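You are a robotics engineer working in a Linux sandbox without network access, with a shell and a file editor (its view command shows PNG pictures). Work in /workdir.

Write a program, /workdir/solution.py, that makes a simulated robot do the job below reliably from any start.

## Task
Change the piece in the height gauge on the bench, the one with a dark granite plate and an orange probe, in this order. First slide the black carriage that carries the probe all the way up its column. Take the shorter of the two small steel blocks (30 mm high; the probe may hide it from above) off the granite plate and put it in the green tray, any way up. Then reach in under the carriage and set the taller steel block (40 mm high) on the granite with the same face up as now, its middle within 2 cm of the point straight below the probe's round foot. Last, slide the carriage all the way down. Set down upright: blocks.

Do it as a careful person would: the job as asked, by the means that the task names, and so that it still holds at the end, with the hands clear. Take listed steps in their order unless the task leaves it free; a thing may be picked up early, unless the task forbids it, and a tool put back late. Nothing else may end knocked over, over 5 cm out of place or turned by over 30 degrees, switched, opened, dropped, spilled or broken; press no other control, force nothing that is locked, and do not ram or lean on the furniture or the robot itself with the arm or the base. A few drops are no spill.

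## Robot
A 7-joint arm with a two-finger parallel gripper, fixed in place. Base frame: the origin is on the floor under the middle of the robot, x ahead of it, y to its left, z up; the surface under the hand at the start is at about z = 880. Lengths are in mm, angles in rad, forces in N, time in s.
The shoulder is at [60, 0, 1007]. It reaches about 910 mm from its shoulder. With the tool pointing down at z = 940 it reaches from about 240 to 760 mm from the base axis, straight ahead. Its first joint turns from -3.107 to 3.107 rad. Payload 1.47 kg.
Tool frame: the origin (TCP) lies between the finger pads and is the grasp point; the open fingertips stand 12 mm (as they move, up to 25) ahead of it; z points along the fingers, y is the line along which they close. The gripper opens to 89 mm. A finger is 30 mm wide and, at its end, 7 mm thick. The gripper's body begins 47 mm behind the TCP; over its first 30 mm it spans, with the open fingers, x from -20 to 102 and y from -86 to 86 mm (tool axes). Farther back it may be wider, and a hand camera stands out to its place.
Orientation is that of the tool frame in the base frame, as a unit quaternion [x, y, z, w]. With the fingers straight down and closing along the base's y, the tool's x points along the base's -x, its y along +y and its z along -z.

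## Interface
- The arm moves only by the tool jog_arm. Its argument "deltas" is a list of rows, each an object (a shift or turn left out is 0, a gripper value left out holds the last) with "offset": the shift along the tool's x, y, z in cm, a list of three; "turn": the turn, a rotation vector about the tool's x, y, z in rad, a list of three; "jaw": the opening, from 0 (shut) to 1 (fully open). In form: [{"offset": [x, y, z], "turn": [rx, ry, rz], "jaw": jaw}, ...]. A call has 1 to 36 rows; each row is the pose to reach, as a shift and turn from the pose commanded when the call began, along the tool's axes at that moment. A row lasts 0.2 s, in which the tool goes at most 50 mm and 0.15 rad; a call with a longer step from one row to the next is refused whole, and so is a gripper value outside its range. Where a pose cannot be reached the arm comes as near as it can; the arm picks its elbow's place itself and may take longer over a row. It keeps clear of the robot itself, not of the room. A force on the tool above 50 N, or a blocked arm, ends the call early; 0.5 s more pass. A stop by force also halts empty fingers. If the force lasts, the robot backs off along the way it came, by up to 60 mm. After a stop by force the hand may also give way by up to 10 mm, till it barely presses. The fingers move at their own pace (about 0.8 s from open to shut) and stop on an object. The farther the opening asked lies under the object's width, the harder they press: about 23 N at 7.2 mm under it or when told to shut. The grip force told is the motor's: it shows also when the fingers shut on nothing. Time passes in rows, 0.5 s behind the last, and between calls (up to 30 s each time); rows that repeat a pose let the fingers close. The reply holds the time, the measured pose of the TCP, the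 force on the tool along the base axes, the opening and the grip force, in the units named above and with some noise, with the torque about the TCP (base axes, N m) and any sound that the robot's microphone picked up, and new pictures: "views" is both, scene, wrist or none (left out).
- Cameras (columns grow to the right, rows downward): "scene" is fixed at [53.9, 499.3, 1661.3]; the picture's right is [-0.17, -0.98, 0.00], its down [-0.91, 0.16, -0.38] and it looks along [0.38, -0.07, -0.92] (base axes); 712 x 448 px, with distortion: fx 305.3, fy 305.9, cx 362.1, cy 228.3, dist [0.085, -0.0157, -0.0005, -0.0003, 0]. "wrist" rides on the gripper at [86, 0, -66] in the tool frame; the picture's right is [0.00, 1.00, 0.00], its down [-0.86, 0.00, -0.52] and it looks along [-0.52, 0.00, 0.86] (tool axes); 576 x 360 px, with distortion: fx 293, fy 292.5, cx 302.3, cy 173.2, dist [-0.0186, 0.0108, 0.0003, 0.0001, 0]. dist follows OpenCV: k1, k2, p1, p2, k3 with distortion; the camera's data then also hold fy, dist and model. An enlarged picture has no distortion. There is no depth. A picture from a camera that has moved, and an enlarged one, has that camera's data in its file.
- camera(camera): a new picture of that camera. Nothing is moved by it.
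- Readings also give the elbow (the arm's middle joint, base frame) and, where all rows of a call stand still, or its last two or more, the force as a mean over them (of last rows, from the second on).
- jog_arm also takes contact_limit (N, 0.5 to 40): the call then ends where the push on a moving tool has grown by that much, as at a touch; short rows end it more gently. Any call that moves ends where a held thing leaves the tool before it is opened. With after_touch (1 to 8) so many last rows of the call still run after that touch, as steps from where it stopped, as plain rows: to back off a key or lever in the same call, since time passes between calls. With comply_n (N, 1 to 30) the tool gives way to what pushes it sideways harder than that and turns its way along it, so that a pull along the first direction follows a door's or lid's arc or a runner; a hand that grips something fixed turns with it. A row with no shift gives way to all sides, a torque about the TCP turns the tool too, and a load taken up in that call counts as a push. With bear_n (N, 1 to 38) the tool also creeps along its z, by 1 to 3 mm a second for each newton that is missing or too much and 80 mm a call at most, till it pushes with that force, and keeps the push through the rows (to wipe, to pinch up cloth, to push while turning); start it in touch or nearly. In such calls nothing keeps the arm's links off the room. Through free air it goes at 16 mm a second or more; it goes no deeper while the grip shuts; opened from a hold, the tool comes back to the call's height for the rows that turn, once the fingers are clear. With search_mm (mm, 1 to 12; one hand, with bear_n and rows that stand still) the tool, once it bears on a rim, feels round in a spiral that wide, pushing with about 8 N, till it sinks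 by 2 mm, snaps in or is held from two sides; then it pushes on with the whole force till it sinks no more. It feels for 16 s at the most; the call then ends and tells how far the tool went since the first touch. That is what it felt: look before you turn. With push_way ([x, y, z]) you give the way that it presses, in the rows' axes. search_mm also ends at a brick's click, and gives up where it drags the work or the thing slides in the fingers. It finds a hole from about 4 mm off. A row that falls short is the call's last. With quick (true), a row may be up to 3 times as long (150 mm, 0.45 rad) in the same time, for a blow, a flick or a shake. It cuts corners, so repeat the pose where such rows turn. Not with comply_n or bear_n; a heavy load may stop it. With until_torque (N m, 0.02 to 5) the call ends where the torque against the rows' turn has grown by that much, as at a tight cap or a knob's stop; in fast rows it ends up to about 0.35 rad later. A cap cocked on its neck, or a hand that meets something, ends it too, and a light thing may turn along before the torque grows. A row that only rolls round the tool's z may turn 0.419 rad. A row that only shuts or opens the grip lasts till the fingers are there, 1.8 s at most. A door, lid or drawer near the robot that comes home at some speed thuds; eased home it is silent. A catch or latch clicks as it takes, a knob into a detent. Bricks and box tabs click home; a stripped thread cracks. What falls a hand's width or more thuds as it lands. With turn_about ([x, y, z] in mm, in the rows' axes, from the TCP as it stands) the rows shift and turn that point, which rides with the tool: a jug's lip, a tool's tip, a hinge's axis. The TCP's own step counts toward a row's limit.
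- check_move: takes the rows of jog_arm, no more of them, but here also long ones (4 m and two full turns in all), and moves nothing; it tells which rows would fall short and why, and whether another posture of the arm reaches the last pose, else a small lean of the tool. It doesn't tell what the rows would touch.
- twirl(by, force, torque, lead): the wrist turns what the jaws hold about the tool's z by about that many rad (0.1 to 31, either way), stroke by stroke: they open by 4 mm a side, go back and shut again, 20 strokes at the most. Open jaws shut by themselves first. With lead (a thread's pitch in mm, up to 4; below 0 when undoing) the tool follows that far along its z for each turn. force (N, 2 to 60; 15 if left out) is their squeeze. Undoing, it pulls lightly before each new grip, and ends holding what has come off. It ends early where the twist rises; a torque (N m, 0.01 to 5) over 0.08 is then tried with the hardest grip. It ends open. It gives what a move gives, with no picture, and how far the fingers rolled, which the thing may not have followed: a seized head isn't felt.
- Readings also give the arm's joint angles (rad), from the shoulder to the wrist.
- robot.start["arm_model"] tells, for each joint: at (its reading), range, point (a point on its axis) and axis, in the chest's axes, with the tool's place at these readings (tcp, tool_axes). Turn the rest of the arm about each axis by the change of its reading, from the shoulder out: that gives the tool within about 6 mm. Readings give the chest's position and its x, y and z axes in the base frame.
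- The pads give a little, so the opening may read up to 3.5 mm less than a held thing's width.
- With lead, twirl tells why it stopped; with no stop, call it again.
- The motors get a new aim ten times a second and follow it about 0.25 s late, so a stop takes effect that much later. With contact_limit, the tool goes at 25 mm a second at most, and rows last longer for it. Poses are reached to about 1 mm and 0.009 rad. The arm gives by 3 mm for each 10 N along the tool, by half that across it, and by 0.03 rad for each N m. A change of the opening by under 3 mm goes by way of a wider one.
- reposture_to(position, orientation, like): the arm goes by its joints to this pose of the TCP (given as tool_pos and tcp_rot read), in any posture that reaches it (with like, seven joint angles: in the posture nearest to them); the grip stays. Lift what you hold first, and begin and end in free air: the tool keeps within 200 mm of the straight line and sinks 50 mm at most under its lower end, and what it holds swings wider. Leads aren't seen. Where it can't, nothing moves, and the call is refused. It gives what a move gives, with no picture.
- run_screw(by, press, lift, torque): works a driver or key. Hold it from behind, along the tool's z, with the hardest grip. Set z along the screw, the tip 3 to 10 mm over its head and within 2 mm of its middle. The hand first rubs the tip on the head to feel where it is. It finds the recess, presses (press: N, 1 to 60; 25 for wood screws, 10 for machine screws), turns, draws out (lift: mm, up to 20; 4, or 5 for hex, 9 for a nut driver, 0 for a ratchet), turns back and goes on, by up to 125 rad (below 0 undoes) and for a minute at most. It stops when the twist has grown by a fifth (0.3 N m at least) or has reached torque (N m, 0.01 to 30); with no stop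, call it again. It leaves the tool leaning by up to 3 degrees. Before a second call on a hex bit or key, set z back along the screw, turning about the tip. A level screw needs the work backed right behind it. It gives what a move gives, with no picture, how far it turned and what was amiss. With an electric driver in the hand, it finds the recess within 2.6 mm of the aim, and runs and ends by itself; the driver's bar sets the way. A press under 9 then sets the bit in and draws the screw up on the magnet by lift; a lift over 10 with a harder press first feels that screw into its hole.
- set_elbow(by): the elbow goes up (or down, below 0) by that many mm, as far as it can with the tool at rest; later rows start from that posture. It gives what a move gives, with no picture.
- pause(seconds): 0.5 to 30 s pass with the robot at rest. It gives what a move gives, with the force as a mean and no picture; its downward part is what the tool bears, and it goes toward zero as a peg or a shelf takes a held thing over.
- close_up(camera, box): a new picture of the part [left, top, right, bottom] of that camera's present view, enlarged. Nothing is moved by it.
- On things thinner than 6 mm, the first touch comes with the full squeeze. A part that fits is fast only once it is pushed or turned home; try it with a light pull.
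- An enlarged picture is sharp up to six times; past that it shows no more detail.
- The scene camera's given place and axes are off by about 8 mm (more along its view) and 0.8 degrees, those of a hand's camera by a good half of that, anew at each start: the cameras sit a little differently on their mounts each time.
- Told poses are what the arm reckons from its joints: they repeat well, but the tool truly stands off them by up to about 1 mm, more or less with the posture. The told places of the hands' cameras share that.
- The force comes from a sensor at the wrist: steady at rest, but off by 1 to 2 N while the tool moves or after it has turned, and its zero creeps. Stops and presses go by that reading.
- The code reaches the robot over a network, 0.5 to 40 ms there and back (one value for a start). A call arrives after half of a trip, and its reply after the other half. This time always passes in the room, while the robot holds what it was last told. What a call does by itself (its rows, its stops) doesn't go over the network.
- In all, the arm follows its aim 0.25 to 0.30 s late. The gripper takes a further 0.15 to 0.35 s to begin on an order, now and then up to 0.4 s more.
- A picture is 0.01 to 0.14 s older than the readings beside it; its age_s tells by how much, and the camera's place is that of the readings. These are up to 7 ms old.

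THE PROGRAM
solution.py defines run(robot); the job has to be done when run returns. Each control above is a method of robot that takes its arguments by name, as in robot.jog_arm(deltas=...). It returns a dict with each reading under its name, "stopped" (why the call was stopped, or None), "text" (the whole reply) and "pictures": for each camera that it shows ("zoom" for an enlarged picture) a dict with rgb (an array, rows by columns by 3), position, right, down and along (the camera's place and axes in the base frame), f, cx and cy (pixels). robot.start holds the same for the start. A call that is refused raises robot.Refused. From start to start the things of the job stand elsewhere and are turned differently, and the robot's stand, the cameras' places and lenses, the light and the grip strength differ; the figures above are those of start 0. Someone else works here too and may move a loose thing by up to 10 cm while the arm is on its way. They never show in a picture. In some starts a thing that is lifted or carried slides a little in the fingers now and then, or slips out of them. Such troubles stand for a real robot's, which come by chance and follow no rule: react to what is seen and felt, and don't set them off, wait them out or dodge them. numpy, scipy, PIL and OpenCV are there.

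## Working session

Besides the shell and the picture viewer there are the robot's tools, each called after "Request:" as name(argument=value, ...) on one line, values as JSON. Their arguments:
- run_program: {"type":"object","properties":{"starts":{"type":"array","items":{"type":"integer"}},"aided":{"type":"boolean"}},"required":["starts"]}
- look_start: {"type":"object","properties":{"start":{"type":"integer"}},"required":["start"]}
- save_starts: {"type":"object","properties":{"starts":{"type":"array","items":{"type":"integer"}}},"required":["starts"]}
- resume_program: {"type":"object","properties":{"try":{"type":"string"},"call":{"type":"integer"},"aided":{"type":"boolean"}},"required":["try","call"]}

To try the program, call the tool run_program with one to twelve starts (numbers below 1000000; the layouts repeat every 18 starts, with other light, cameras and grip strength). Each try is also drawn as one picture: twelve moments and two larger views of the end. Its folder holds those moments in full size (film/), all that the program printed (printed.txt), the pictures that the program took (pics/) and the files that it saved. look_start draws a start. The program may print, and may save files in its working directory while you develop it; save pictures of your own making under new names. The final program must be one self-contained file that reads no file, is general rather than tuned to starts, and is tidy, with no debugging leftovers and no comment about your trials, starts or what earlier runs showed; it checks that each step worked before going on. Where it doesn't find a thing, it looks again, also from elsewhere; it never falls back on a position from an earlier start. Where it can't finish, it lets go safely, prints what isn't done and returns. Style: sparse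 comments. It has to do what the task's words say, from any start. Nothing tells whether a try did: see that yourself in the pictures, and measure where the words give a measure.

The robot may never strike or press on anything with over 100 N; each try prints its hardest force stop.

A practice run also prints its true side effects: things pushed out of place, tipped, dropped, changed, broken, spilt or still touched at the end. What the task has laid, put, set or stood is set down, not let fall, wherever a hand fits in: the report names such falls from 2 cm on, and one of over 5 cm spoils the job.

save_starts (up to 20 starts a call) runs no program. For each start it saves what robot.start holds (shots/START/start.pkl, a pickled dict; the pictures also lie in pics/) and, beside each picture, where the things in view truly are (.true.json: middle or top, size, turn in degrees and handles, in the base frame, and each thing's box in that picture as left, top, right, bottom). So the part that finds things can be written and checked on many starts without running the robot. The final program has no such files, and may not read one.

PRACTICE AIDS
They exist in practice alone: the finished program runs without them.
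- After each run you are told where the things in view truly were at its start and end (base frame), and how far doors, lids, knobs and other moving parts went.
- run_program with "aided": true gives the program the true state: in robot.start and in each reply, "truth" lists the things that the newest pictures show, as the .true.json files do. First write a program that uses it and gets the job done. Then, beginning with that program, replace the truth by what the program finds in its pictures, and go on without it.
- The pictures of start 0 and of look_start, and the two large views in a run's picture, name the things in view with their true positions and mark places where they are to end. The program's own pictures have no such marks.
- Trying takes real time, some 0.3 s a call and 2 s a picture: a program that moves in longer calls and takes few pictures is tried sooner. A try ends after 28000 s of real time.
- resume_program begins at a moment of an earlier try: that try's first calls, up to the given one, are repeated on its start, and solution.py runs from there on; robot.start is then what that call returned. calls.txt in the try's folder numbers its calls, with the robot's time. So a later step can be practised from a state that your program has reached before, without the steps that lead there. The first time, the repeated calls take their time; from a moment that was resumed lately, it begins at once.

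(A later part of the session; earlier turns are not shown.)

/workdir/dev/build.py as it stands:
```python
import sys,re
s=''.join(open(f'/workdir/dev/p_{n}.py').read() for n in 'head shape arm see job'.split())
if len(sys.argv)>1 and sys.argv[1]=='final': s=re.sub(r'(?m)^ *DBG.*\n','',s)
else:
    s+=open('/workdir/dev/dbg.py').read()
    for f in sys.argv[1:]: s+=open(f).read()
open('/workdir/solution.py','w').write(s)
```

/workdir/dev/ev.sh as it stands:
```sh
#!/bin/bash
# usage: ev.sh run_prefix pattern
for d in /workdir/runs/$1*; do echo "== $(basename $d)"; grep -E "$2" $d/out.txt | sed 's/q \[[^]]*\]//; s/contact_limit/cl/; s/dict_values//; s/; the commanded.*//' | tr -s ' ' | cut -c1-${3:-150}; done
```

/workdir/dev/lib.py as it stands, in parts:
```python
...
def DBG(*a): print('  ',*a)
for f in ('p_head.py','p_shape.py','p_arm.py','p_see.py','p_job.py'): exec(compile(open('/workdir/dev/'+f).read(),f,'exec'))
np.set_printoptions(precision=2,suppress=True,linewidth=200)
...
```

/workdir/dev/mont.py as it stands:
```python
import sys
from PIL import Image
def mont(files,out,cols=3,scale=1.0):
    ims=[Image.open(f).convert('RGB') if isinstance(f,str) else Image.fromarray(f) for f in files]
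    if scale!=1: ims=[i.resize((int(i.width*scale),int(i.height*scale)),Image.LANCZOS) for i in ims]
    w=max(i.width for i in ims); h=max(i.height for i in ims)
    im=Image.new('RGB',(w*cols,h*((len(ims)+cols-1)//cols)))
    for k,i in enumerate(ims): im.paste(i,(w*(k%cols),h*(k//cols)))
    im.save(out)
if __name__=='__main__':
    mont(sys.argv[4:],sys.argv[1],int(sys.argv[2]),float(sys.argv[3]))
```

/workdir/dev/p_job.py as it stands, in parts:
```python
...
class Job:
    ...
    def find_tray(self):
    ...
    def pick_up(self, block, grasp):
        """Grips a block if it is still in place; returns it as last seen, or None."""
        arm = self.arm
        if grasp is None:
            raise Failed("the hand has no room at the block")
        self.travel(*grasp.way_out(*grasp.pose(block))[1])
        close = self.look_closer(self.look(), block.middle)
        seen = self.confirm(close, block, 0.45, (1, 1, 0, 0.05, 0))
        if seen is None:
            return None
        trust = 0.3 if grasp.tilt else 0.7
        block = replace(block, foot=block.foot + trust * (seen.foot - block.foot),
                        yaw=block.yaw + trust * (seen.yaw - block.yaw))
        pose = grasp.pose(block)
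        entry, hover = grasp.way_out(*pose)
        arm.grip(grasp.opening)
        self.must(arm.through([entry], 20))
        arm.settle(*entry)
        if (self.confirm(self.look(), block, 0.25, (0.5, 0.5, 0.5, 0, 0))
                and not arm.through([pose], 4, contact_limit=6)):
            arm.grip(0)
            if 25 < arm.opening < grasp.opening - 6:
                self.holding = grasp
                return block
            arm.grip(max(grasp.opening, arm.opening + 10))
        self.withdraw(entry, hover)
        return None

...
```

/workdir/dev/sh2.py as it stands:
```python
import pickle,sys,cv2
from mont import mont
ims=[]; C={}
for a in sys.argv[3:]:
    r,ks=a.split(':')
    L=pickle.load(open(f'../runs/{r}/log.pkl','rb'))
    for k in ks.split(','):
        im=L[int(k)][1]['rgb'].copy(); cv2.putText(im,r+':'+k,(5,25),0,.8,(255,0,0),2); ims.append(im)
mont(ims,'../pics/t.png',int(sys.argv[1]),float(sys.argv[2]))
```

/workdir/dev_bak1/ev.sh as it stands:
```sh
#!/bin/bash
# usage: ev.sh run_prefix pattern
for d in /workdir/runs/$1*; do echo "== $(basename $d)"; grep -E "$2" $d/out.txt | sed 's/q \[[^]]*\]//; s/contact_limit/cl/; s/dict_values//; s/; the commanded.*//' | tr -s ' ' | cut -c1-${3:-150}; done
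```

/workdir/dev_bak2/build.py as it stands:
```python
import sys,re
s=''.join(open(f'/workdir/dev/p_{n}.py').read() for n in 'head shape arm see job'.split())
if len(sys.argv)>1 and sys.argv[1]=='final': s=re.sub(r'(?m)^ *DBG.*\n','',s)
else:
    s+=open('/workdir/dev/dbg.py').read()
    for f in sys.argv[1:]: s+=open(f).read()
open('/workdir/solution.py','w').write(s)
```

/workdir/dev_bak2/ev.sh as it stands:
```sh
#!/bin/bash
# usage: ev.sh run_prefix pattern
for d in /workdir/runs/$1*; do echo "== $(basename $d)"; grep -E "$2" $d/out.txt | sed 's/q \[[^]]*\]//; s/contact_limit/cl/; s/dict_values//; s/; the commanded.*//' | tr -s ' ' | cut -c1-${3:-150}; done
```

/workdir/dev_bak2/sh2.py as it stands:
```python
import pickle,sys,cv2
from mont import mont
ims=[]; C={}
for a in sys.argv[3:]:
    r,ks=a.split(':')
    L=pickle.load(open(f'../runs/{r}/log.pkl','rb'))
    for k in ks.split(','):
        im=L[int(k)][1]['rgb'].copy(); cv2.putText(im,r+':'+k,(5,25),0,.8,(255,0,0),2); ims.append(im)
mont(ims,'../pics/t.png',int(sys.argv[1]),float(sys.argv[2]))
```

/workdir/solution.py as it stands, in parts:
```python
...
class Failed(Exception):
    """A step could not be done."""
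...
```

```bash
cd /workdir/dev && ./ev.sh 011_start7 'GAUGE|TESTDROP|TRAY|GRASP|PERCH|BLOCK|pic' 170 | tail -22; ./ev.sh 011_start7 'GAUGE|TRAY'; python3 sh2.py 2 1 011_start7:-4,-3,-2,-1
```

```text
pic 20 z cpu 7.73
BLOCK 0.93 T(368.4 -509.1 932.0 117d 35x30x30) 2 [0.93, 0.51, 0.43, 0.42, 0.06]
GRASP G(turn 0 tilt 0 b0 h29 o54) 7.00
pic 21 w cpu 8.08
pic 22 z cpu 8.10
pic 23 w cpu 8.15
TESTDROP 14.99 [ 349.03 -407.27 912.87]
pic 24 w cpu 8.23
pic 25 z cpu 8.41
pic 26 w cpu 9.01
pic 27 z cpu 9.02
BLOCK 0.79 T(375.5 -368.6 882.0 252d 35x30x30) 2 [0.79, 0.52, 0.51, 0.51, 0.49]
pic 28 w cpu 12.02
pic 29 z cpu 13.38
pic 30 w cpu 14.00
pic 31 z cpu 14.02
BLOCK 0.83 T(375.1 -368.3 882.0 73d 35x30x30) 2 [0.83, 0.56, 0.41, 0.61, 0.51]
pic 32 w cpu 17.07
pic 33 z cpu 18.48
pic 34 w cpu 19.08
pic 35 z cpu 19.10
BLOCK 0.83 T(375.0 -368.4 882.0 252d 35x30x30) 2 [0.83, 0.55, 0.43, 0.58, 0.48]
== 011_start7
GAUGE 0.57 T(481.1 -621.5 932.0 -45d 0x0x0) 49.22
TRAY 0.72 T(317.4 -242.9 882.0 45d 250x250x50)
```

View /workdir/pics/t.png

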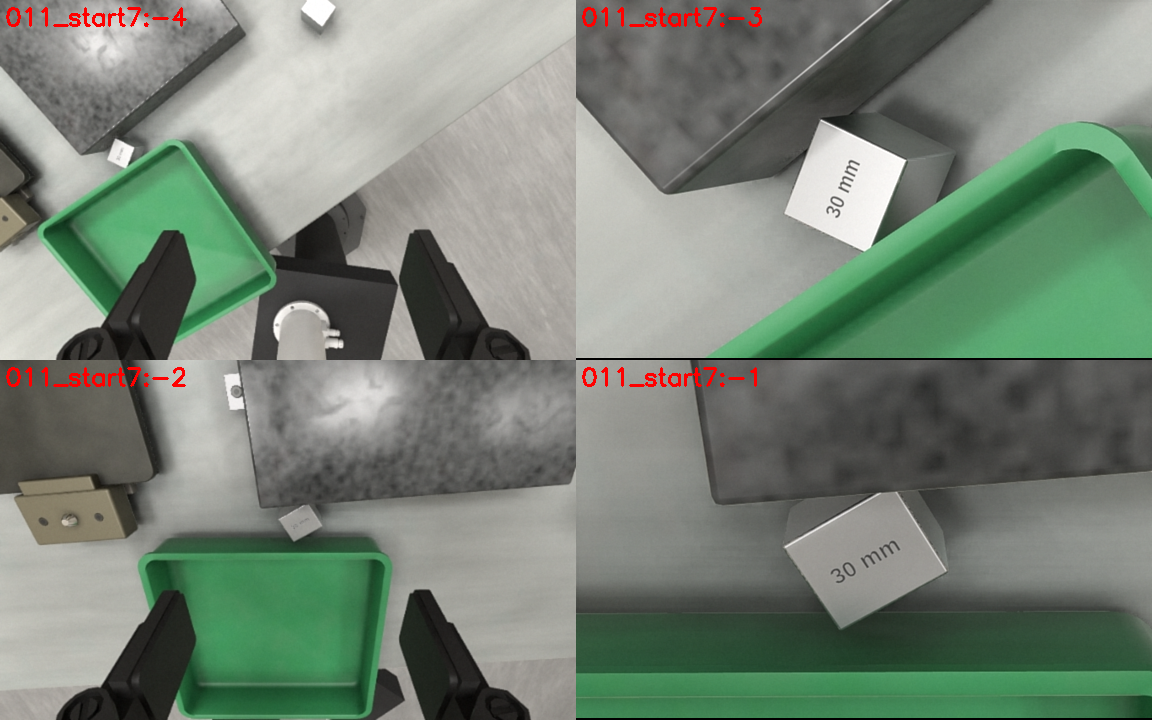

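```bash
cd /workdir/dev && python3 - <<'E'
j=open('p_job.py').read()
j=j.replace('''        if grasp is None:
            raise Failed("the hand has no room at the block")
''','''        if grasp is None:
            self.find_tray()  # it may have shifted and left room for the next attempt
            raise Failed("the hand has no room at the block")
''')
open('p_job.py','w').write(j)
E
python3 build.py; grep -c TESTDROP ../solution.py
```

```text
0
```

Request:
run_program(starts=[108,109,110,111,113,114,115,116])

```text
start 108: the program ran to its end; ended at 283 s after 191 calls; force stops 0; side effects: none; picture: runs/012_start108/film.png
truly, at the start (base frame, mm): probe carriage middle [593.0, 596.0, 1107.0], slid to 40.0 (shut 0.0, open 90.0); setting block middle [570.0, 554.0, 945.0], turned 32.0 degrees; parts tray middle [177.0, 389.0, 905.0], turned -45.0 degrees; setting block middle [373.0, 270.0, 900.0], turned 147.0 degrees; probe spot top [552.0, 552.0, 930.0], turned -45.0 degrees
truly, at the end (base frame, mm): probe carriage middle [593.0, 596.0, 1057.0], slid to 90.0 (shut 0.0, open 90.0); setting block middle [181.0, 389.0, 899.0], turned 29.0 degrees; parts tray middle [177.0, 389.0, 905.0], turned -45.0 degrees; setting block middle [551.0, 551.0, 950.0], turned 112.0 degrees; probe spot top [552.0, 552.0, 930.0], turned -45.0 degrees; probe plunger middle [552.0, 552.0, 992.0], slid to 40.0 (shut 0.0, open 60.0); calibration pallet middle [250.0, 710.0, 953.0], turned -45.0 degrees; zero button middle [786.0, 553.0, 985.0], slid to -0.0 (shut 0.0, open 3.0); parts brush middle [643.0, 813.0, 897.0], turned 43.0 degrees; fixture pallet middle [478.0, 938.0, 1065.0], turned -45.0 degrees; rubber stamp middle [764.0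, 382.0, 919.0], turned -45.0 degrees
truly, parts that move: probe carriage slides from 0 (shut) to 90 (open) mm: 40 at the start, -0 to 90 on the way, 90 at the end; probe plunger slides from 0 (shut) to 60 (open) mm: -0 at the start, -0 to 40 on the way, 40 at the end; zero button slides from 0 (shut) to 3 (open) mm: -0 at the start, -0 to -0 on the way, -0 at the end; right swing clamp of pallet twenty-three turns from 0 (shut) to 95 (open) degrees: 0 at the start, 0 to 0 on the way, 0 at the end; spray bottle trigger turns from 0 (shut) to 20 (open) degrees: -0 at the start, -0 to -0 on the way, -0 at the end
Done: short block in the tray, tall block under the probe, carriage down.

start 109: the program ran to its end; ended at 265 s after 178 calls; force stops 0; side effects: none; picture: runs/012_start109/film.png
truly, at the start (base frame, mm): probe carriage middle [522.0, 596.0, 1107.0], slid to 40.0 (shut 0.0, open 90.0); setting block middle [481.0, 552.0, 945.0], turned -45.0 degrees; parts tray middle [181.0, 335.0, 905.0], turned -135.0 degrees; setting block middle [317.0, 52.0, 900.0], turned 5.0 degrees; probe spot top [481.0, 552.0, 930.0], turned -45.0 degrees
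truly, at the end (base frame, mm): probe carriage middle [522.0, 596.0, 1057.0], slid to 90.0 (shut 0.0, open 90.0); setting block middle [178.0, 334.0, 899.0], turned -48.0 degrees; parts tray middle [181.0, 335.0, 905.0], turned -135.0 degrees; setting block middle [481.0, 552.0, 950.0], turned 29.0 degrees; probe spot top [481.0, 552.0, 930.0], turned -45.0 degrees; probe plunger middle [481.0, 552.0, 992.0], slid to 40.0 (shut 0.0, open 60.0); right swing clamp of pallet twenty-three middle [420.0, 841.0, 1134.0], turned to 0.0 degrees (shut 0.0, open 95.0); calibration pallet middle [179.0, 710.0, 953.0], turned -45.0 degrees; parts brush middle [572.0, 813.0, 897.0], turned 43.0 degrees; fixture pallet middle [407.0, 938.0, 1065.0], turned -45.0 degrees; rubber stamp middle [693.0, 382.0, 919.0], turned -45.0 degrees; cast housing middle [426.0, 957.0, 1102.0], turned -27.0 degrees
truly, parts that move: probe carriage slides from 0 (shut) to 90 (open) mm: 40 at the start, -0 to 90 on the way, 90 at the end; probe plunger slides from 0 (shut) to 60 (open) mm: -0 at the start, -0 to 40 on the way, 40 at the end; right swing clamp of pallet twenty-three turns from 0 (shut) to 95 (open) degrees: 0 at the start, 0 to 0 on the way, 0 at the end; zero button slides from 0 (shut) to 3 (open) mm: -0 at the start, -0 to -0 on the way, -0 at the end; left swing clamp of pallet twenty-three turns from 0 (shut) to 95 (open) degrees: 0 at the start, 0 to 0 on the way, 0 at the end; spray bottle trigger turns from 0 (shut) to 20 (open) degrees: -0 at the start, -0 to -0 on the way, -0 at the end
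Done: short block in the tray, tall block under the probe, carriage down.

start 110: the program ran to its end; ended at 283 s after 169 calls; force stops 0; side effects: none; picture: runs/012_start110/film.png
truly, at the start (base frame, mm): probe carriage middle [596.0, -523.0, 1107.0], slid to 40.0 (shut 0.0, open 90.0); setting block middle [552.0, -481.0, 945.0], turned -135.0 degrees; parts tray middle [343.0, -149.0, 905.0], turned -47.0 degrees; setting block middle [149.0, -267.0, 900.0], turned -60.0 degrees; probe spot top [552.0, -481.0, 930.0], turned -135.0 degrees
truly, at the end (base frame, mm): probe carriage middle [596.0, -523.0, 1057.0], slid to 90.0 (shut 0.0, open 90.0); setting block middle [345.0, -146.0, 899.0], turned -135.0 degrees; parts tray middle [343.0, -149.0, 905.0], turned -47.0 degrees; setting block middle [552.0, -480.0, 950.0], turned -70.0 degrees; probe spot top [552.0, -481.0, 930.0], turned -135.0 degrees; probe plunger middle [552.0, -481.0, 992.0], slid to 40.0 (shut 0.0, open 60.0); right swing clamp of pallet twenty-three middle [841.0, -420.0, 1134.0], turned to 0.0 degrees (shut 0.0, open 95.0); calibration pallet middle [710.0, -179.0, 953.0], turned -135.0 degrees; zero button middle [553.0, -715.0, 985.0], slid to -0.0 (shut 0.0, open 3.0); parts brush middle [813.0, -573.0, 897.0], turned -47.0 degrees; fixture pallet middle [938.0, -408.0, 1065.0], turned -135.0 degrees; cast housing middle [957.0, -426.0, 1102.0], turned -117.0 degrees; rubber stamp middle [382.0, -693.0, 919.0], turned -135.0 degrees
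truly, parts that move: probe carriage slides from 0 (shut) to 90 (open) mm: 40 at the start, -0 to 90 on the way, 90 at the end; probe plunger slides from 0 (shut) to 60 (open) mm: -0 at the start, -0 to 40 on the way, 40 at the end; zero button slides from 0 (shut) to 3 (open) mm: -0 at the start, -0 to -0 on the way, -0 at the end; right swing clamp of pallet twenty-three turns from 0 (shut) to 95 (open) degrees: 0 at the start, 0 to 0 on the way, 0 at the end; spray bottle trigger turns from 0 (shut) to 20 (open) degrees: -0 at the start, -0 to -0 on the way, -0 at the end
Done: short block in the tray, tall block under the probe, carriage down.

start 111: the program ran to its end; ended at 273 s after 182 calls; force stops 0; side effects: none; picture: runs/012_start111/film.png
truly, at the start (base frame, mm): probe carriage middle [593.0, 526.0, 1107.0], slid to 40.0 (shut 0.0, open 90.0); setting block middle [551.0, 481.0, 945.0], turned -45.0 degrees; parts tray middle [161.0, 289.0, 905.0], turned 49.0 degrees; setting block middle [558.0, 36.0, 900.0], turned 168.0 degrees
truly, at the end (base frame, mm): probe carriage middle [593.0, 526.0, 1057.0], slid to 90.0 (shut 0.0, open 90.0); setting block middle [158.0, 287.0, 899.0], turned -45.0 degrees; parts tray middle [161.0, 289.0, 905.0], turned 49.0 degrees; setting block middle [552.0, 480.0, 950.0], turned -162.0 degrees; probe spot top [551.0, 481.0, 930.0], turned -45.0 degrees; probe plunger middle [551.0, 481.0, 992.0], slid to 40.0 (shut 0.0, open 60.0); right swing clamp of pallet twenty-three middle [491.0, 771.0, 1134.0], turned to 0.0 degrees (shut 0.0, open 95.0); calibration pallet middle [250.0, 639.0, 953.0], turned -45.0 degrees; zero button middle [786.0, 482.0, 985.0], slid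 to -0.0 (shut 0.0, open 3.0); parts brush middle [643.0, 743.0, 897.0], turned 43.0 degrees; fixture pallet middle [478.0, 867.0, 1065.0], turned -45.0 degrees; rubber stamp middle [764.0, 311.0, 919.0], turned -45.0 degrees; cast housing middle [497.0, 886.0, 1102.0], turned -27.0 degrees
truly, parts that move: probe carriage slides from 0 (shut) to 90 (open) mm: 40 at the start, -0 to 90 on the way, 90 at the end; probe plunger slides from 0 (shut) to 60 (open) mm: -0 at the start, -0 to 40 on the way, 40 at the end; right swing clamp of pallet twenty-three turns from 0 (shut) to 95 (open) degrees: 0 at the start, 0 to 0 on the way, 0 at the end; zero button slides from 0 (shut) to 3 (open) mm: -0 at the start, -0 to -0 on the way, -0 at the end; spray bottle trigger turns from 0 (shut) to 20 (open) degrees: -0 at the start, -0 to -0 on the way, -0 at the end
Done: short block in the tray, tall block under the probe, carriage down.

start 113: the program ran to its end; ended at 250 s after 164 calls; force stops 0; side effects: none; picture: runs/012_start113/film.png
truly, at the start (base frame, mm): probe carriage middle [593.0, 596.0, 1107.0], slid to 40.0 (shut 0.0, open 90.0); setting block middle [532.0, 549.0, 945.0], turned 72.0 degrees; parts tray middle [177.0, 389.0, 905.0], turned -45.0 degrees; setting block middle [423.0, 129.0, 900.0], turned -46.0 degrees; probe spot top [551.0, 552.0, 930.0], turned -45.0 degrees
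truly, at the end (base frame, mm): probe carriage middle [593.0, 596.0, 1057.0], slid to 90.0 (shut 0.0, open 90.0); setting block middle [180.0, 391.0, 899.0], turned 72.0 degrees; parts tray middle [177.0, 389.0, 905.0], turned -45.0 degrees; setting block middle [551.0, 553.0, 950.0], turned -67.0 degrees; probe spot top [551.0, 552.0, 930.0], turned -45.0 degrees; probe plunger middle [551.0, 552.0, 992.0], slid to 40.0 (shut 0.0, open 60.0); right swing clamp of pallet twenty-three middle [491.0, 841.0, 1134.0], turned to 0.0 degrees (shut 0.0, open 95.0); calibration pallet middle [250.0, 710.0, 953.0], turned -45.0 degrees; zero button middle [786.0, 553.0, 985.0], slid to -0.0 (shut 0.0, open 3.0); parts brush middle [643.0, 813.0, 897.0], turned 43.0 degrees; fixture pallet middle [478.0, 938.0, 1065.0], turned -45.0 degrees; rubber stamp middle [764.0, 382.0, 919.0], turned -45.0 degrees; cast housing middle [497.0, 957.0, 1102.0], turned -27.0 degrees
truly, parts that move: probe carriage slides from 0 (shut) to 90 (open) mm: 40 at the start, -0 to 90 on the way, 90 at the end; probe plunger slides from 0 (shut) to 60 (open) mm: -0 at the start, -0 to 40 on the way, 40 at the end; right swing clamp of pallet twenty-three turns from 0 (shut) to 95 (open) degrees: 0 at the start, 0 to 0 on the way, 0 at the end; zero button slides from 0 (shut) to 3 (open) mm: -0 at the start, -0 to -0 on the way, -0 at the end; spray bottle trigger turns from 0 (shut) to 20 (open) degrees: -0 at the start, -0 to -0 on the way, -0 at the end; left swing clamp of pallet twenty-three turns from 0 (shut) to 95 (open) degrees: 0 at the start, 0 to 0 on the way, 0 at the end
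Done: short block in the tray, tall block under the probe, carriage down.

start 114: the program ran to its end; ended at 312 s after 211 calls; force stops 0; side effects: none; picture: runs/012_start114/film.png
truly, at the start (base frame, mm): probe carriage middle [525.0, -664.0, 1107.0], slid to 40.0 (shut 0.0, open 90.0); setting block middle [484.0, -612.0, 945.0], turned -84.0 degrees; parts tray middle [318.0, -247.0, 905.0], turned -135.0 degrees; setting block middle [52.0, -556.0, 900.0], turned -99.0 degrees; probe spot top [481.0, -622.0, 930.0], turned -135.0 degrees
truly, at the end (base frame, mm): probe carriage middle [525.0, -664.0, 1057.0], slid to 90.0 (shut 0.0, open 90.0); setting block middle [318.0, -254.0, 899.0], turned -73.0 degrees; parts tray middle [318.0, -247.0, 905.0], turned -135.0 degrees; setting block middle [480.0, -622.0, 950.0], turned -85.0 degrees; probe spot top [481.0, -622.0, 930.0], turned -135.0 degrees; probe plunger middle [481.0, -622.0, 992.0], slid to 40.0 (shut 0.0, open 60.0); right swing clamp of pallet twenty-three middle [770.0, -562.0, 1134.0], turned to 0.0 degrees (shut 0.0, open 95.0); calibration pallet middle [639.0, -321.0, 953.0], turned -135.0 degrees; parts brush middle [742.0, -714.0, 897.0], turned -47.0 degrees; fixture pallet middle [867.0, -549.0, 1065.0], turned -135.0 degrees; cast housing middle [886.0, -568.0, 1102.0], turned -117.0 degrees; rubber stamp middle [311.0, -834.0, 919.0], turned -135.0 degrees
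truly, parts that move: probe carriage slides from 0 (shut) to 90 (open) mm: 40 at the start, -0 to 90 on the way, 90 at the end; probe plunger slides from 0 (shut) to 60 (open) mm: -0 at the start, -0 to 40 on the way, 40 at the end; right swing clamp of pallet twenty-three turns from 0 (shut) to 95 (open) degrees: 0 at the start, 0 to 0 on the way, 0 at the end; left swing clamp of pallet twenty-three turns from 0 (shut) to 95 (open) degrees: 0 at the start, 0 to 0 on the way, 0 at the end; zero button slides from 0 (shut) to 3 (open) mm: -0 at the start, -0 to -0 on the way, -0 at the end; spray bottle trigger turns from 0 (shut) to 20 (open) degrees: -0 at the start, -0 to -0 on the way, -0 at the end
Done: short block in the tray, tall block under the probe, carriage down.

start 115: the program ran to its end; ended at 286 s after 176 calls; force stops 0; side effects: none; picture: runs/012_start115/film.png
truly, at the start (base frame, mm): probe carriage middle [526.0, -664.0, 1107.0], slid to 40.0 (shut 0.0, open 90.0); setting block middle [485.0, -641.0, 945.0], turned -62.0 degrees; parts tray middle [318.0, -247.0, 905.0], turned -135.0 degrees; setting block middle [125.0, -595.0, 900.0], turned -28.0 degrees
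truly, at the end (base frame, mm): probe carriage middle [526.0, -664.0, 1057.0], slid to 90.0 (shut 0.0, open 90.0); parts tray middle [318.0, -247.0, 905.0], turned -135.0 degrees; setting block middle [482.0, -620.0, 950.0], turned 6.0 degrees; probe spot top [481.0, -622.0, 930.0], turned -135.0 degrees; probe plunger middle [481.0, -622.0, 992.0], slid to 40.0 (shut 0.0, open 60.0); right swing clamp of pallet twenty-three middle [771.0, -561.0, 1134.0], turned to 0.0 degrees (shut 0.0, open 95.0); calibration pallet middle [639.0, -321.0, 953.0], turned -135.0 degrees; zero button middle [482.0, -857.0, 985.0], slid to -0.0 (shut 0.0, open 3.0); parts brush middle [743.0, -714.0, 897.0], turned -47.0 degrees; fixture pallet middle [867.0, -549.0, 1065.0], turned -135.0 degrees; cast housing middle [886.0, -568.0, 1102.0], turned -117.0 degrees; rubber stamp middle [311.0, -834.0, 919.0], turned -135.0 degrees
truly, parts that move: probe carriage slides from 0 (shut) to 90 (open) mm: 40 at the start, -0 to 90 on the way, 90 at the end; probe plunger slides from 0 (shut) to 60 (open) mm: -0 at the start, -0 to 40 on the way, 40 at the end; right swing clamp of pallet twenty-three turns from 0 (shut) to 95 (open) degrees: 0 at the start, 0 to 0 on the way, 0 at the end; zero button slides from 0 (shut) to 3 (open) mm: -0 at the start, -0 to -0 on the way, -0 at the end; left swing clamp of pallet twenty-three turns from 0 (shut) to 95 (open) degrees: 0 at the start, 0 to 0 on the way, 0 at the end; spray bottle trigger turns from 0 (shut) to 20 (open) degrees: -0 at the start, -0 to -0 on the way, -0 at the end
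Done: short block in the tray, tall block under the probe, carriage down.

start 116: the program ran to its end; ended at 252 s after 161 calls; force stops 0; side effects: none; picture: runs/012_start116/film.png
truly, at the start (base frame, mm): probe carriage middle [522.0, 596.0, 1107.0], slid to 40.0 (shut 0.0, open 90.0); setting block middle [481.0, 552.0, 945.0], turned -45.0 degrees; parts tray middle [106.0, 389.0, 905.0], turned -45.0 degrees; setting block middle [434.0, 150.0, 900.0], turned 45.0 degrees; probe spot top [481.0, 552.0, 930.0], turned -45.0 degrees
truly, at the end (base frame, mm): probe carriage middle [522.0, 596.0, 1057.0], slid to 90.0 (shut 0.0, open 90.0); setting block middle [108.0, 392.0, 899.0], turned -45.0 degrees; parts tray middle [106.0, 389.0, 905.0], turned -45.0 degrees; setting block middle [482.0, 550.0, 950.0], turned 29.0 degrees; probe spot top [481.0, 552.0, 930.0], turned -45.0 degrees; probe plunger middle [481.0, 552.0, 992.0], slid to 40.0 (shut 0.0, open 60.0); right swing clamp of pallet twenty-three middle [420.0, 841.0, 1134.0], turned to 0.0 degrees (shut 0.0, open 95.0); calibration pallet middle [179.0, 710.0, 953.0], turned -45.0 degrees; parts brush middle [572.0, 813.0, 897.0], turned 43.0 degrees; fixture pallet middle [407.0, 938.0, 1065.0], turned -45.0 degrees; rubber stamp middle [693.0, 382.0, 919.0], turned -45.0 degrees; cast housing middle [426.0, 957.0, 1102.0], turned -27.0 degrees; route card middle [562.0, 202.0, 880.0], turned -42.0 degrees
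truly, parts that move: probe carriage slides from 0 (shut) to 90 (open) mm: 40 at the start, -0 to 90 on the way, 90 at the end; probe plunger slides from 0 (shut) to 60 (open) mm: -0 at the start, -0 to 40 on the way, 40 at the end; right swing clamp of pallet twenty-three turns from 0 (shut) to 95 (open) degrees: 0 at the start, 0 to 0 on the way, 0 at the end; left swing clamp of pallet twenty-three turns from 0 (shut) to 95 (open) degrees: 0 at the start, 0 to 0 on the way, 0 at the end; zero button slides from 0 (shut) to 3 (open) mm: -0 at the start, -0 to -0 on the way, -0 at the end; spray bottle trigger turns from 0 (shut) to 20 (open) degrees: -0 at the start, -0 to -0 on the way, -0 at the end
Done: short block in the tray, tall block under the probe, carriage down.
```

```bash
cd /workdir/dev && ./ev.sh 012 'GRASP|TIP|PERCH|BLOCK|left the tool|REPOST|READING|LABEL|rejected' 90 | sed 's/REPOSTURE.*/REPOST/; s/) 2 \[.*/)/; s/^jog.*/SLIP/; s/GRASP G//' | tr '\n' '|' | sed 's/==/\n==/g'; ./ev.sh 012_start115 'pic|STEP' 30 | tr '\n' '|'
```

```text
== 012_start108|BLOCK 0.93 T(371.8 269.8 880.4 147d 35x30x40)|BLOCK 0.89 T(568.4 553.6 930.4 31d 35x30x30)|(turn 0 tilt 42 b28 h33 o54) 7.00|BLOCK 0.94 T(436.6 438.0 930.4 31d 35x30x30)|(turn 180 tilt 0 b0 h29 o54) 7.00|SLIP|BLOCK 0.96 T(391.6 448.9 930.4 29d 35x30x30)|(turn 180 tilt 0 b0 h29 o54) 7.00|BLOCK 0.95 T(179.4 388.7 884.4 29d 35x30x30)|BLOCK 0.88 T(371.9 269.6 880.4 146d 35x30x40)|(turn 0 tilt 0 b0 h29 o54) 7.00|BLOCK 0.88 T(436.3 435.8 930.4 112d 35x30x40)|(turn 270 tilt 42 b13 h33 o59) 7.00|BLOCK 0.90 T(548.7 550.4 930.4 113d 35x30x40)|READING 39.00|
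== 012_start109|BLOCK 0.89 T(316.7 51.4 881.0 184d 35x30x40)|BLOCK 0.86 T(479.8 551.4 931.0 135d 35x30x30)|(turn 270 tilt 42 b13 h33 o59) 7.00|BLOCK 0.87 T(504.4 490.7 931.0 132d 35x30x30)|(turn 270 tilt 42 b13 h33 o59) 7.00|BLOCK 0.93 T(367.6 438.2 931.0 132d 35x30x30)|(turn 180 tilt 0 b0 h29 o54) 7.00|BLOCK 0.94 T(176.4 333.4 885.0 131d 35x30x30)|BLOCK 0.89 T(316.5 51.9 881.0 5d 35x30x40)|(turn 180 tilt 0 b0 h29 o54) 7.00|BLOCK 0.93 T(367.1 438.0 931.0 28d 35x30x40)|(turn 0 tilt 42 b13 h33 o54) 7.00|BLOCK 0.87 T(479.1 551.4 931.0 29d 35x30x40)|READING 38.00|
== 012_start110|BLOCK 0.95 T(150.1 -266.4 880.8 119d 35x30x40)|BLOCK 0.93 T(552.6 -480.6 930.8 46d 35x30x30)|(turn 270 tilt 42 b13 h33 o59) 7.00|REPOST|BLOCK 0.94 T(438.2 -366.3 930.8 46d 35x30x30)|(turn 0 tilt 0 b0 h29 o54) 7.00|BLOCK 0.97 T(345.9 -145.9 884.8 46d 35x30x30)|BLOCK 0.97 T(149.9 -266.6 880.8 120d 35x30x40)|(turn 0 tilt 0 b0 h29 o54) 7.00|REPOST|BLOCK 0.99 T(439.0 -366.8 930.8 110d 35x30x40)|(turn 180 tilt 42 b13 h33 o54) 7.00|BLOCK 0.94 T(553.2 -479.5 930.8 111d 35x30x40)|READING 38.50|
== 012_start111|BLOCK 0.94 T(558.2 35.3 880.5 169d 35x30x40)|BLOCK 0.94 T(551.5 480.0 930.5 135d 35x30x30)|(turn 270 tilt 42 b13 h33 o59) 7.00|BLOCK 0.97 T(439.8 365.9 930.5 135d 35x30x30)|(turn 0 tilt 0 b0 h29 o54) 7.00|REPOST|BLOCK 0.99 T(408.9 421.6 930.5 135d 35x30x30)|(turn 180 tilt 0 b0 h29 o54) 7.00|BLOCK 0.95 T(157.9 285.6 884.5 135d 35x30x30)|BLOCK 0.92 T(557.8 35.5 880.5 168d 35x30x40)|(turn 0 tilt 0 b0 h29 o54) 7.00|BLOCK 0.99 T(439.2 366.3 930.5 18d 35x30x40)|(turn 0 tilt 42 b13 h33 o54) 7.00|BLOCK 0.94 T(551.2 479.0 930.5 18d 35x30x40)|READING 38.50|
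== 012_start113|BLOCK 0.90 T(423.1 130.5 881.2 134d 35x30x40)|BLOCK 0.90 T(531.5 550.1 931.2 72d 35x30x30)|(turn 0 tilt 42 b13 h33 o54) 7.00|BLOCK 0.92 T(438.5 439.7 931.2 72d 35x30x30)|(turn 180 tilt 0 b0 h29 o54) 7.00|BLOCK 0.96 T(179.9 391.9 885.2 71d 35x30x30)|BLOCK 0.91 T(423.1 130.5 881.2 134d 35x30x40)|(turn 0 tilt 0 b0 h29 o54) 7.00|BLOCK 0.91 T(440.1 440.5 931.2 113d 35x30x40)|(turn 270 tilt 42 b13 h33 o59) 7.00|REPOST|BLOCK 0.94 T(551.7 553.7 931.2 113d 35x30x40)|READING 38.50|
== 012_start114|BLOCK 0.92 T(50.4 -557.7 879.1 81d 35x30x40)|BLOCK 0.92 T(484.2 -613.4 929.1 96d 35x30x30)|(turn 180 tilt 42 b13 h33 o54) 7.00|BLOCK 0.91 T(416.2 -649.0 929.1 105d 35x30x30)|(turn 180 tilt 42 b13 h33 o54) 7.00|BLOCK 0.92 T(365.0 -510.0 929.1 105d 35x30x30)|(turn 0 tilt 0 b0 h29 o54) 7.00|SLIP|BLOCK 0.99 T(351.1 -314.8 883.1 107d 35x30x30)|(turn 0 tilt 0 b0 h29 o54) 7.00|BLOCK 1.00 T(317.4 -255.1 883.1 107d 35x30x30)|REPOST|BLOCK 0.98 T(50.8 -556.4 879.1 80d 35x30x40)|(turn 0 tilt 0 b0 h29 o54) 7.00|BLOCK 1.01 T(366.0 -511.3 929.1 95d 35x30x40)|(turn 180 tilt 42 b13 h33 o54) 7.00|BLOCK 0.90 T(478.4 -626.3 929.1 95d 35x30x40)|READING 40.00|
== 012_start115|rejected [(0.4922595795210417, T(30.3 -293.0 879.3 25d 35x30x40))]|rejected [(0.5918786419751229, T(17.0 -265.5 879.3 26d 35x30x40))]|rejected [(0.5164022873332073, T(172.8 -163.8 879.3 -0d 35x30x30))]|BLOCK 0.92 T(126.7 -595.4 879.3 151d 35x30x40)|REPOST|BLOCK 0.93 T(486.6 -641.6 929.3 117d 35x30x30)|(turn 180 tilt 42 b28 h33 o54) 7.00|REPOST|BLOCK 0.91 T(370.9 -509.7 929.3 118d 35x30x30)|(turn 0 tilt 0 b0 h29 o54) 7.00|BLOCK 1.00 T(317.4 -244.6 883.3 117d 35x30x30)|BLOCK 0.94 T(125.9 -594.6 879.3 151d 35x30x40)|(turn 0 tilt 0 b0 h29 o54) 7.00|BLOCK 0.97 T(369.8 -511.5 929.3 6d 35x30x40)|(turn 270 tilt 42 b13 h33 o59) 7.00|BLOCK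 0.94 T(482.3 -623.4 929.3 6d 35x30x40)|READING 40.00|
== 012_start116|BLOCK 0.90 T(434.8 148.9 880.0 226d 35x30x40)|BLOCK 0.91 T(481.9 550.3 930.0 135d 35x30x30)|(turn 270 tilt 42 b13 h33 o59) 7.00|BLOCK 0.96 T(370.7 436.2 930.0 135d 35x30x30)|(turn 180 tilt 0 b0 h29 o54) 7.00|BLOCK 0.97 T(108.8 391.2 884.0 134d 35x30x30)|BLOCK 0.94 T(434.8 148.5 880.0 45d 35x30x40)|(turn 180 tilt 0 b0 h29 o54) 7.00|BLOCK 0.96 T(370.0 436.4 930.0 29d 35x30x40)|(turn 0 tilt 42 b13 h33 o54) 7.00|BLOCK 0.91 T(483.0 548.2 930.0 28d 35x30x40)|READING 37.00|== 012_start115|STEP find the gauge|pic 0 w cpu 0.44|pic 1 w cpu 0.47|pic 2 w cpu 0.51|STEP find the tray|pic 3 w cpu 1.29|STEP find the tall block|pic 4 w cpu 1.45|pic 5 z cpu 2.74|pic 6 z cpu 3.05|pic 7 z cpu 3.40|pic 8 w cpu 3.75|pic 9 z cpu 5.09|pic 10 w cpu 5.50|pic 11 z cpu 5.51|STEP slide the carriage up|pic 12 w cpu 5.90|pic 13 w cpu 5.98|STEP put the short block in th|pic 14 w cpu 6.15|pic 15 z cpu 6.68|pic 16 w cpu 7.30|pic 17 z cpu 7.32|pic 18 w cpu 8.89|pic 19 z cpu 8.90|pic 20 w cpu 8.95|pic 21 w cpu 9.24|pic 22 z cpu 9.48|pic 23 w cpu 10.06|pic 24 z cpu 10.07|pic 25 w cpu 10.48|pic 26 z cpu 10.50|pic 27 w cpu 10.55|pic 28 w cpu 10.62|pic 29 w cpu 10.69|pic 30 z cpu 10.96|pic 31 w cpu 11.41|pic 32 z cpu 11.42|STEP set the tall block under |pic 33 w cpu 11.86|pic 34 z cpu 12.51|pic 35 w cpu 12.94|pic 36 z cpu 12.96|pic 37 w cpu 13.38|pic 38 z cpu 13.39|pic 39 w cpu 13.44|pic 40 w cpu 13.57|pic 41 z cpu 13.80|pic 42 w cpu 14.21|pic 43 z cpu 14.22|pic 44 w cpu 14.66|pic 45 z cpu 14.67|pic 46 w cpu 14.73|pic 47 w cpu 15.02|pic 48 z cpu 15.28|pic 49 w cpu 15.78|pic 50 z cpu 15.79|STEP slide the carriage down|pic 51 w cpu 16.17|pic 52 w cpu 16.25|pic 53 w cpu 16.30|
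```

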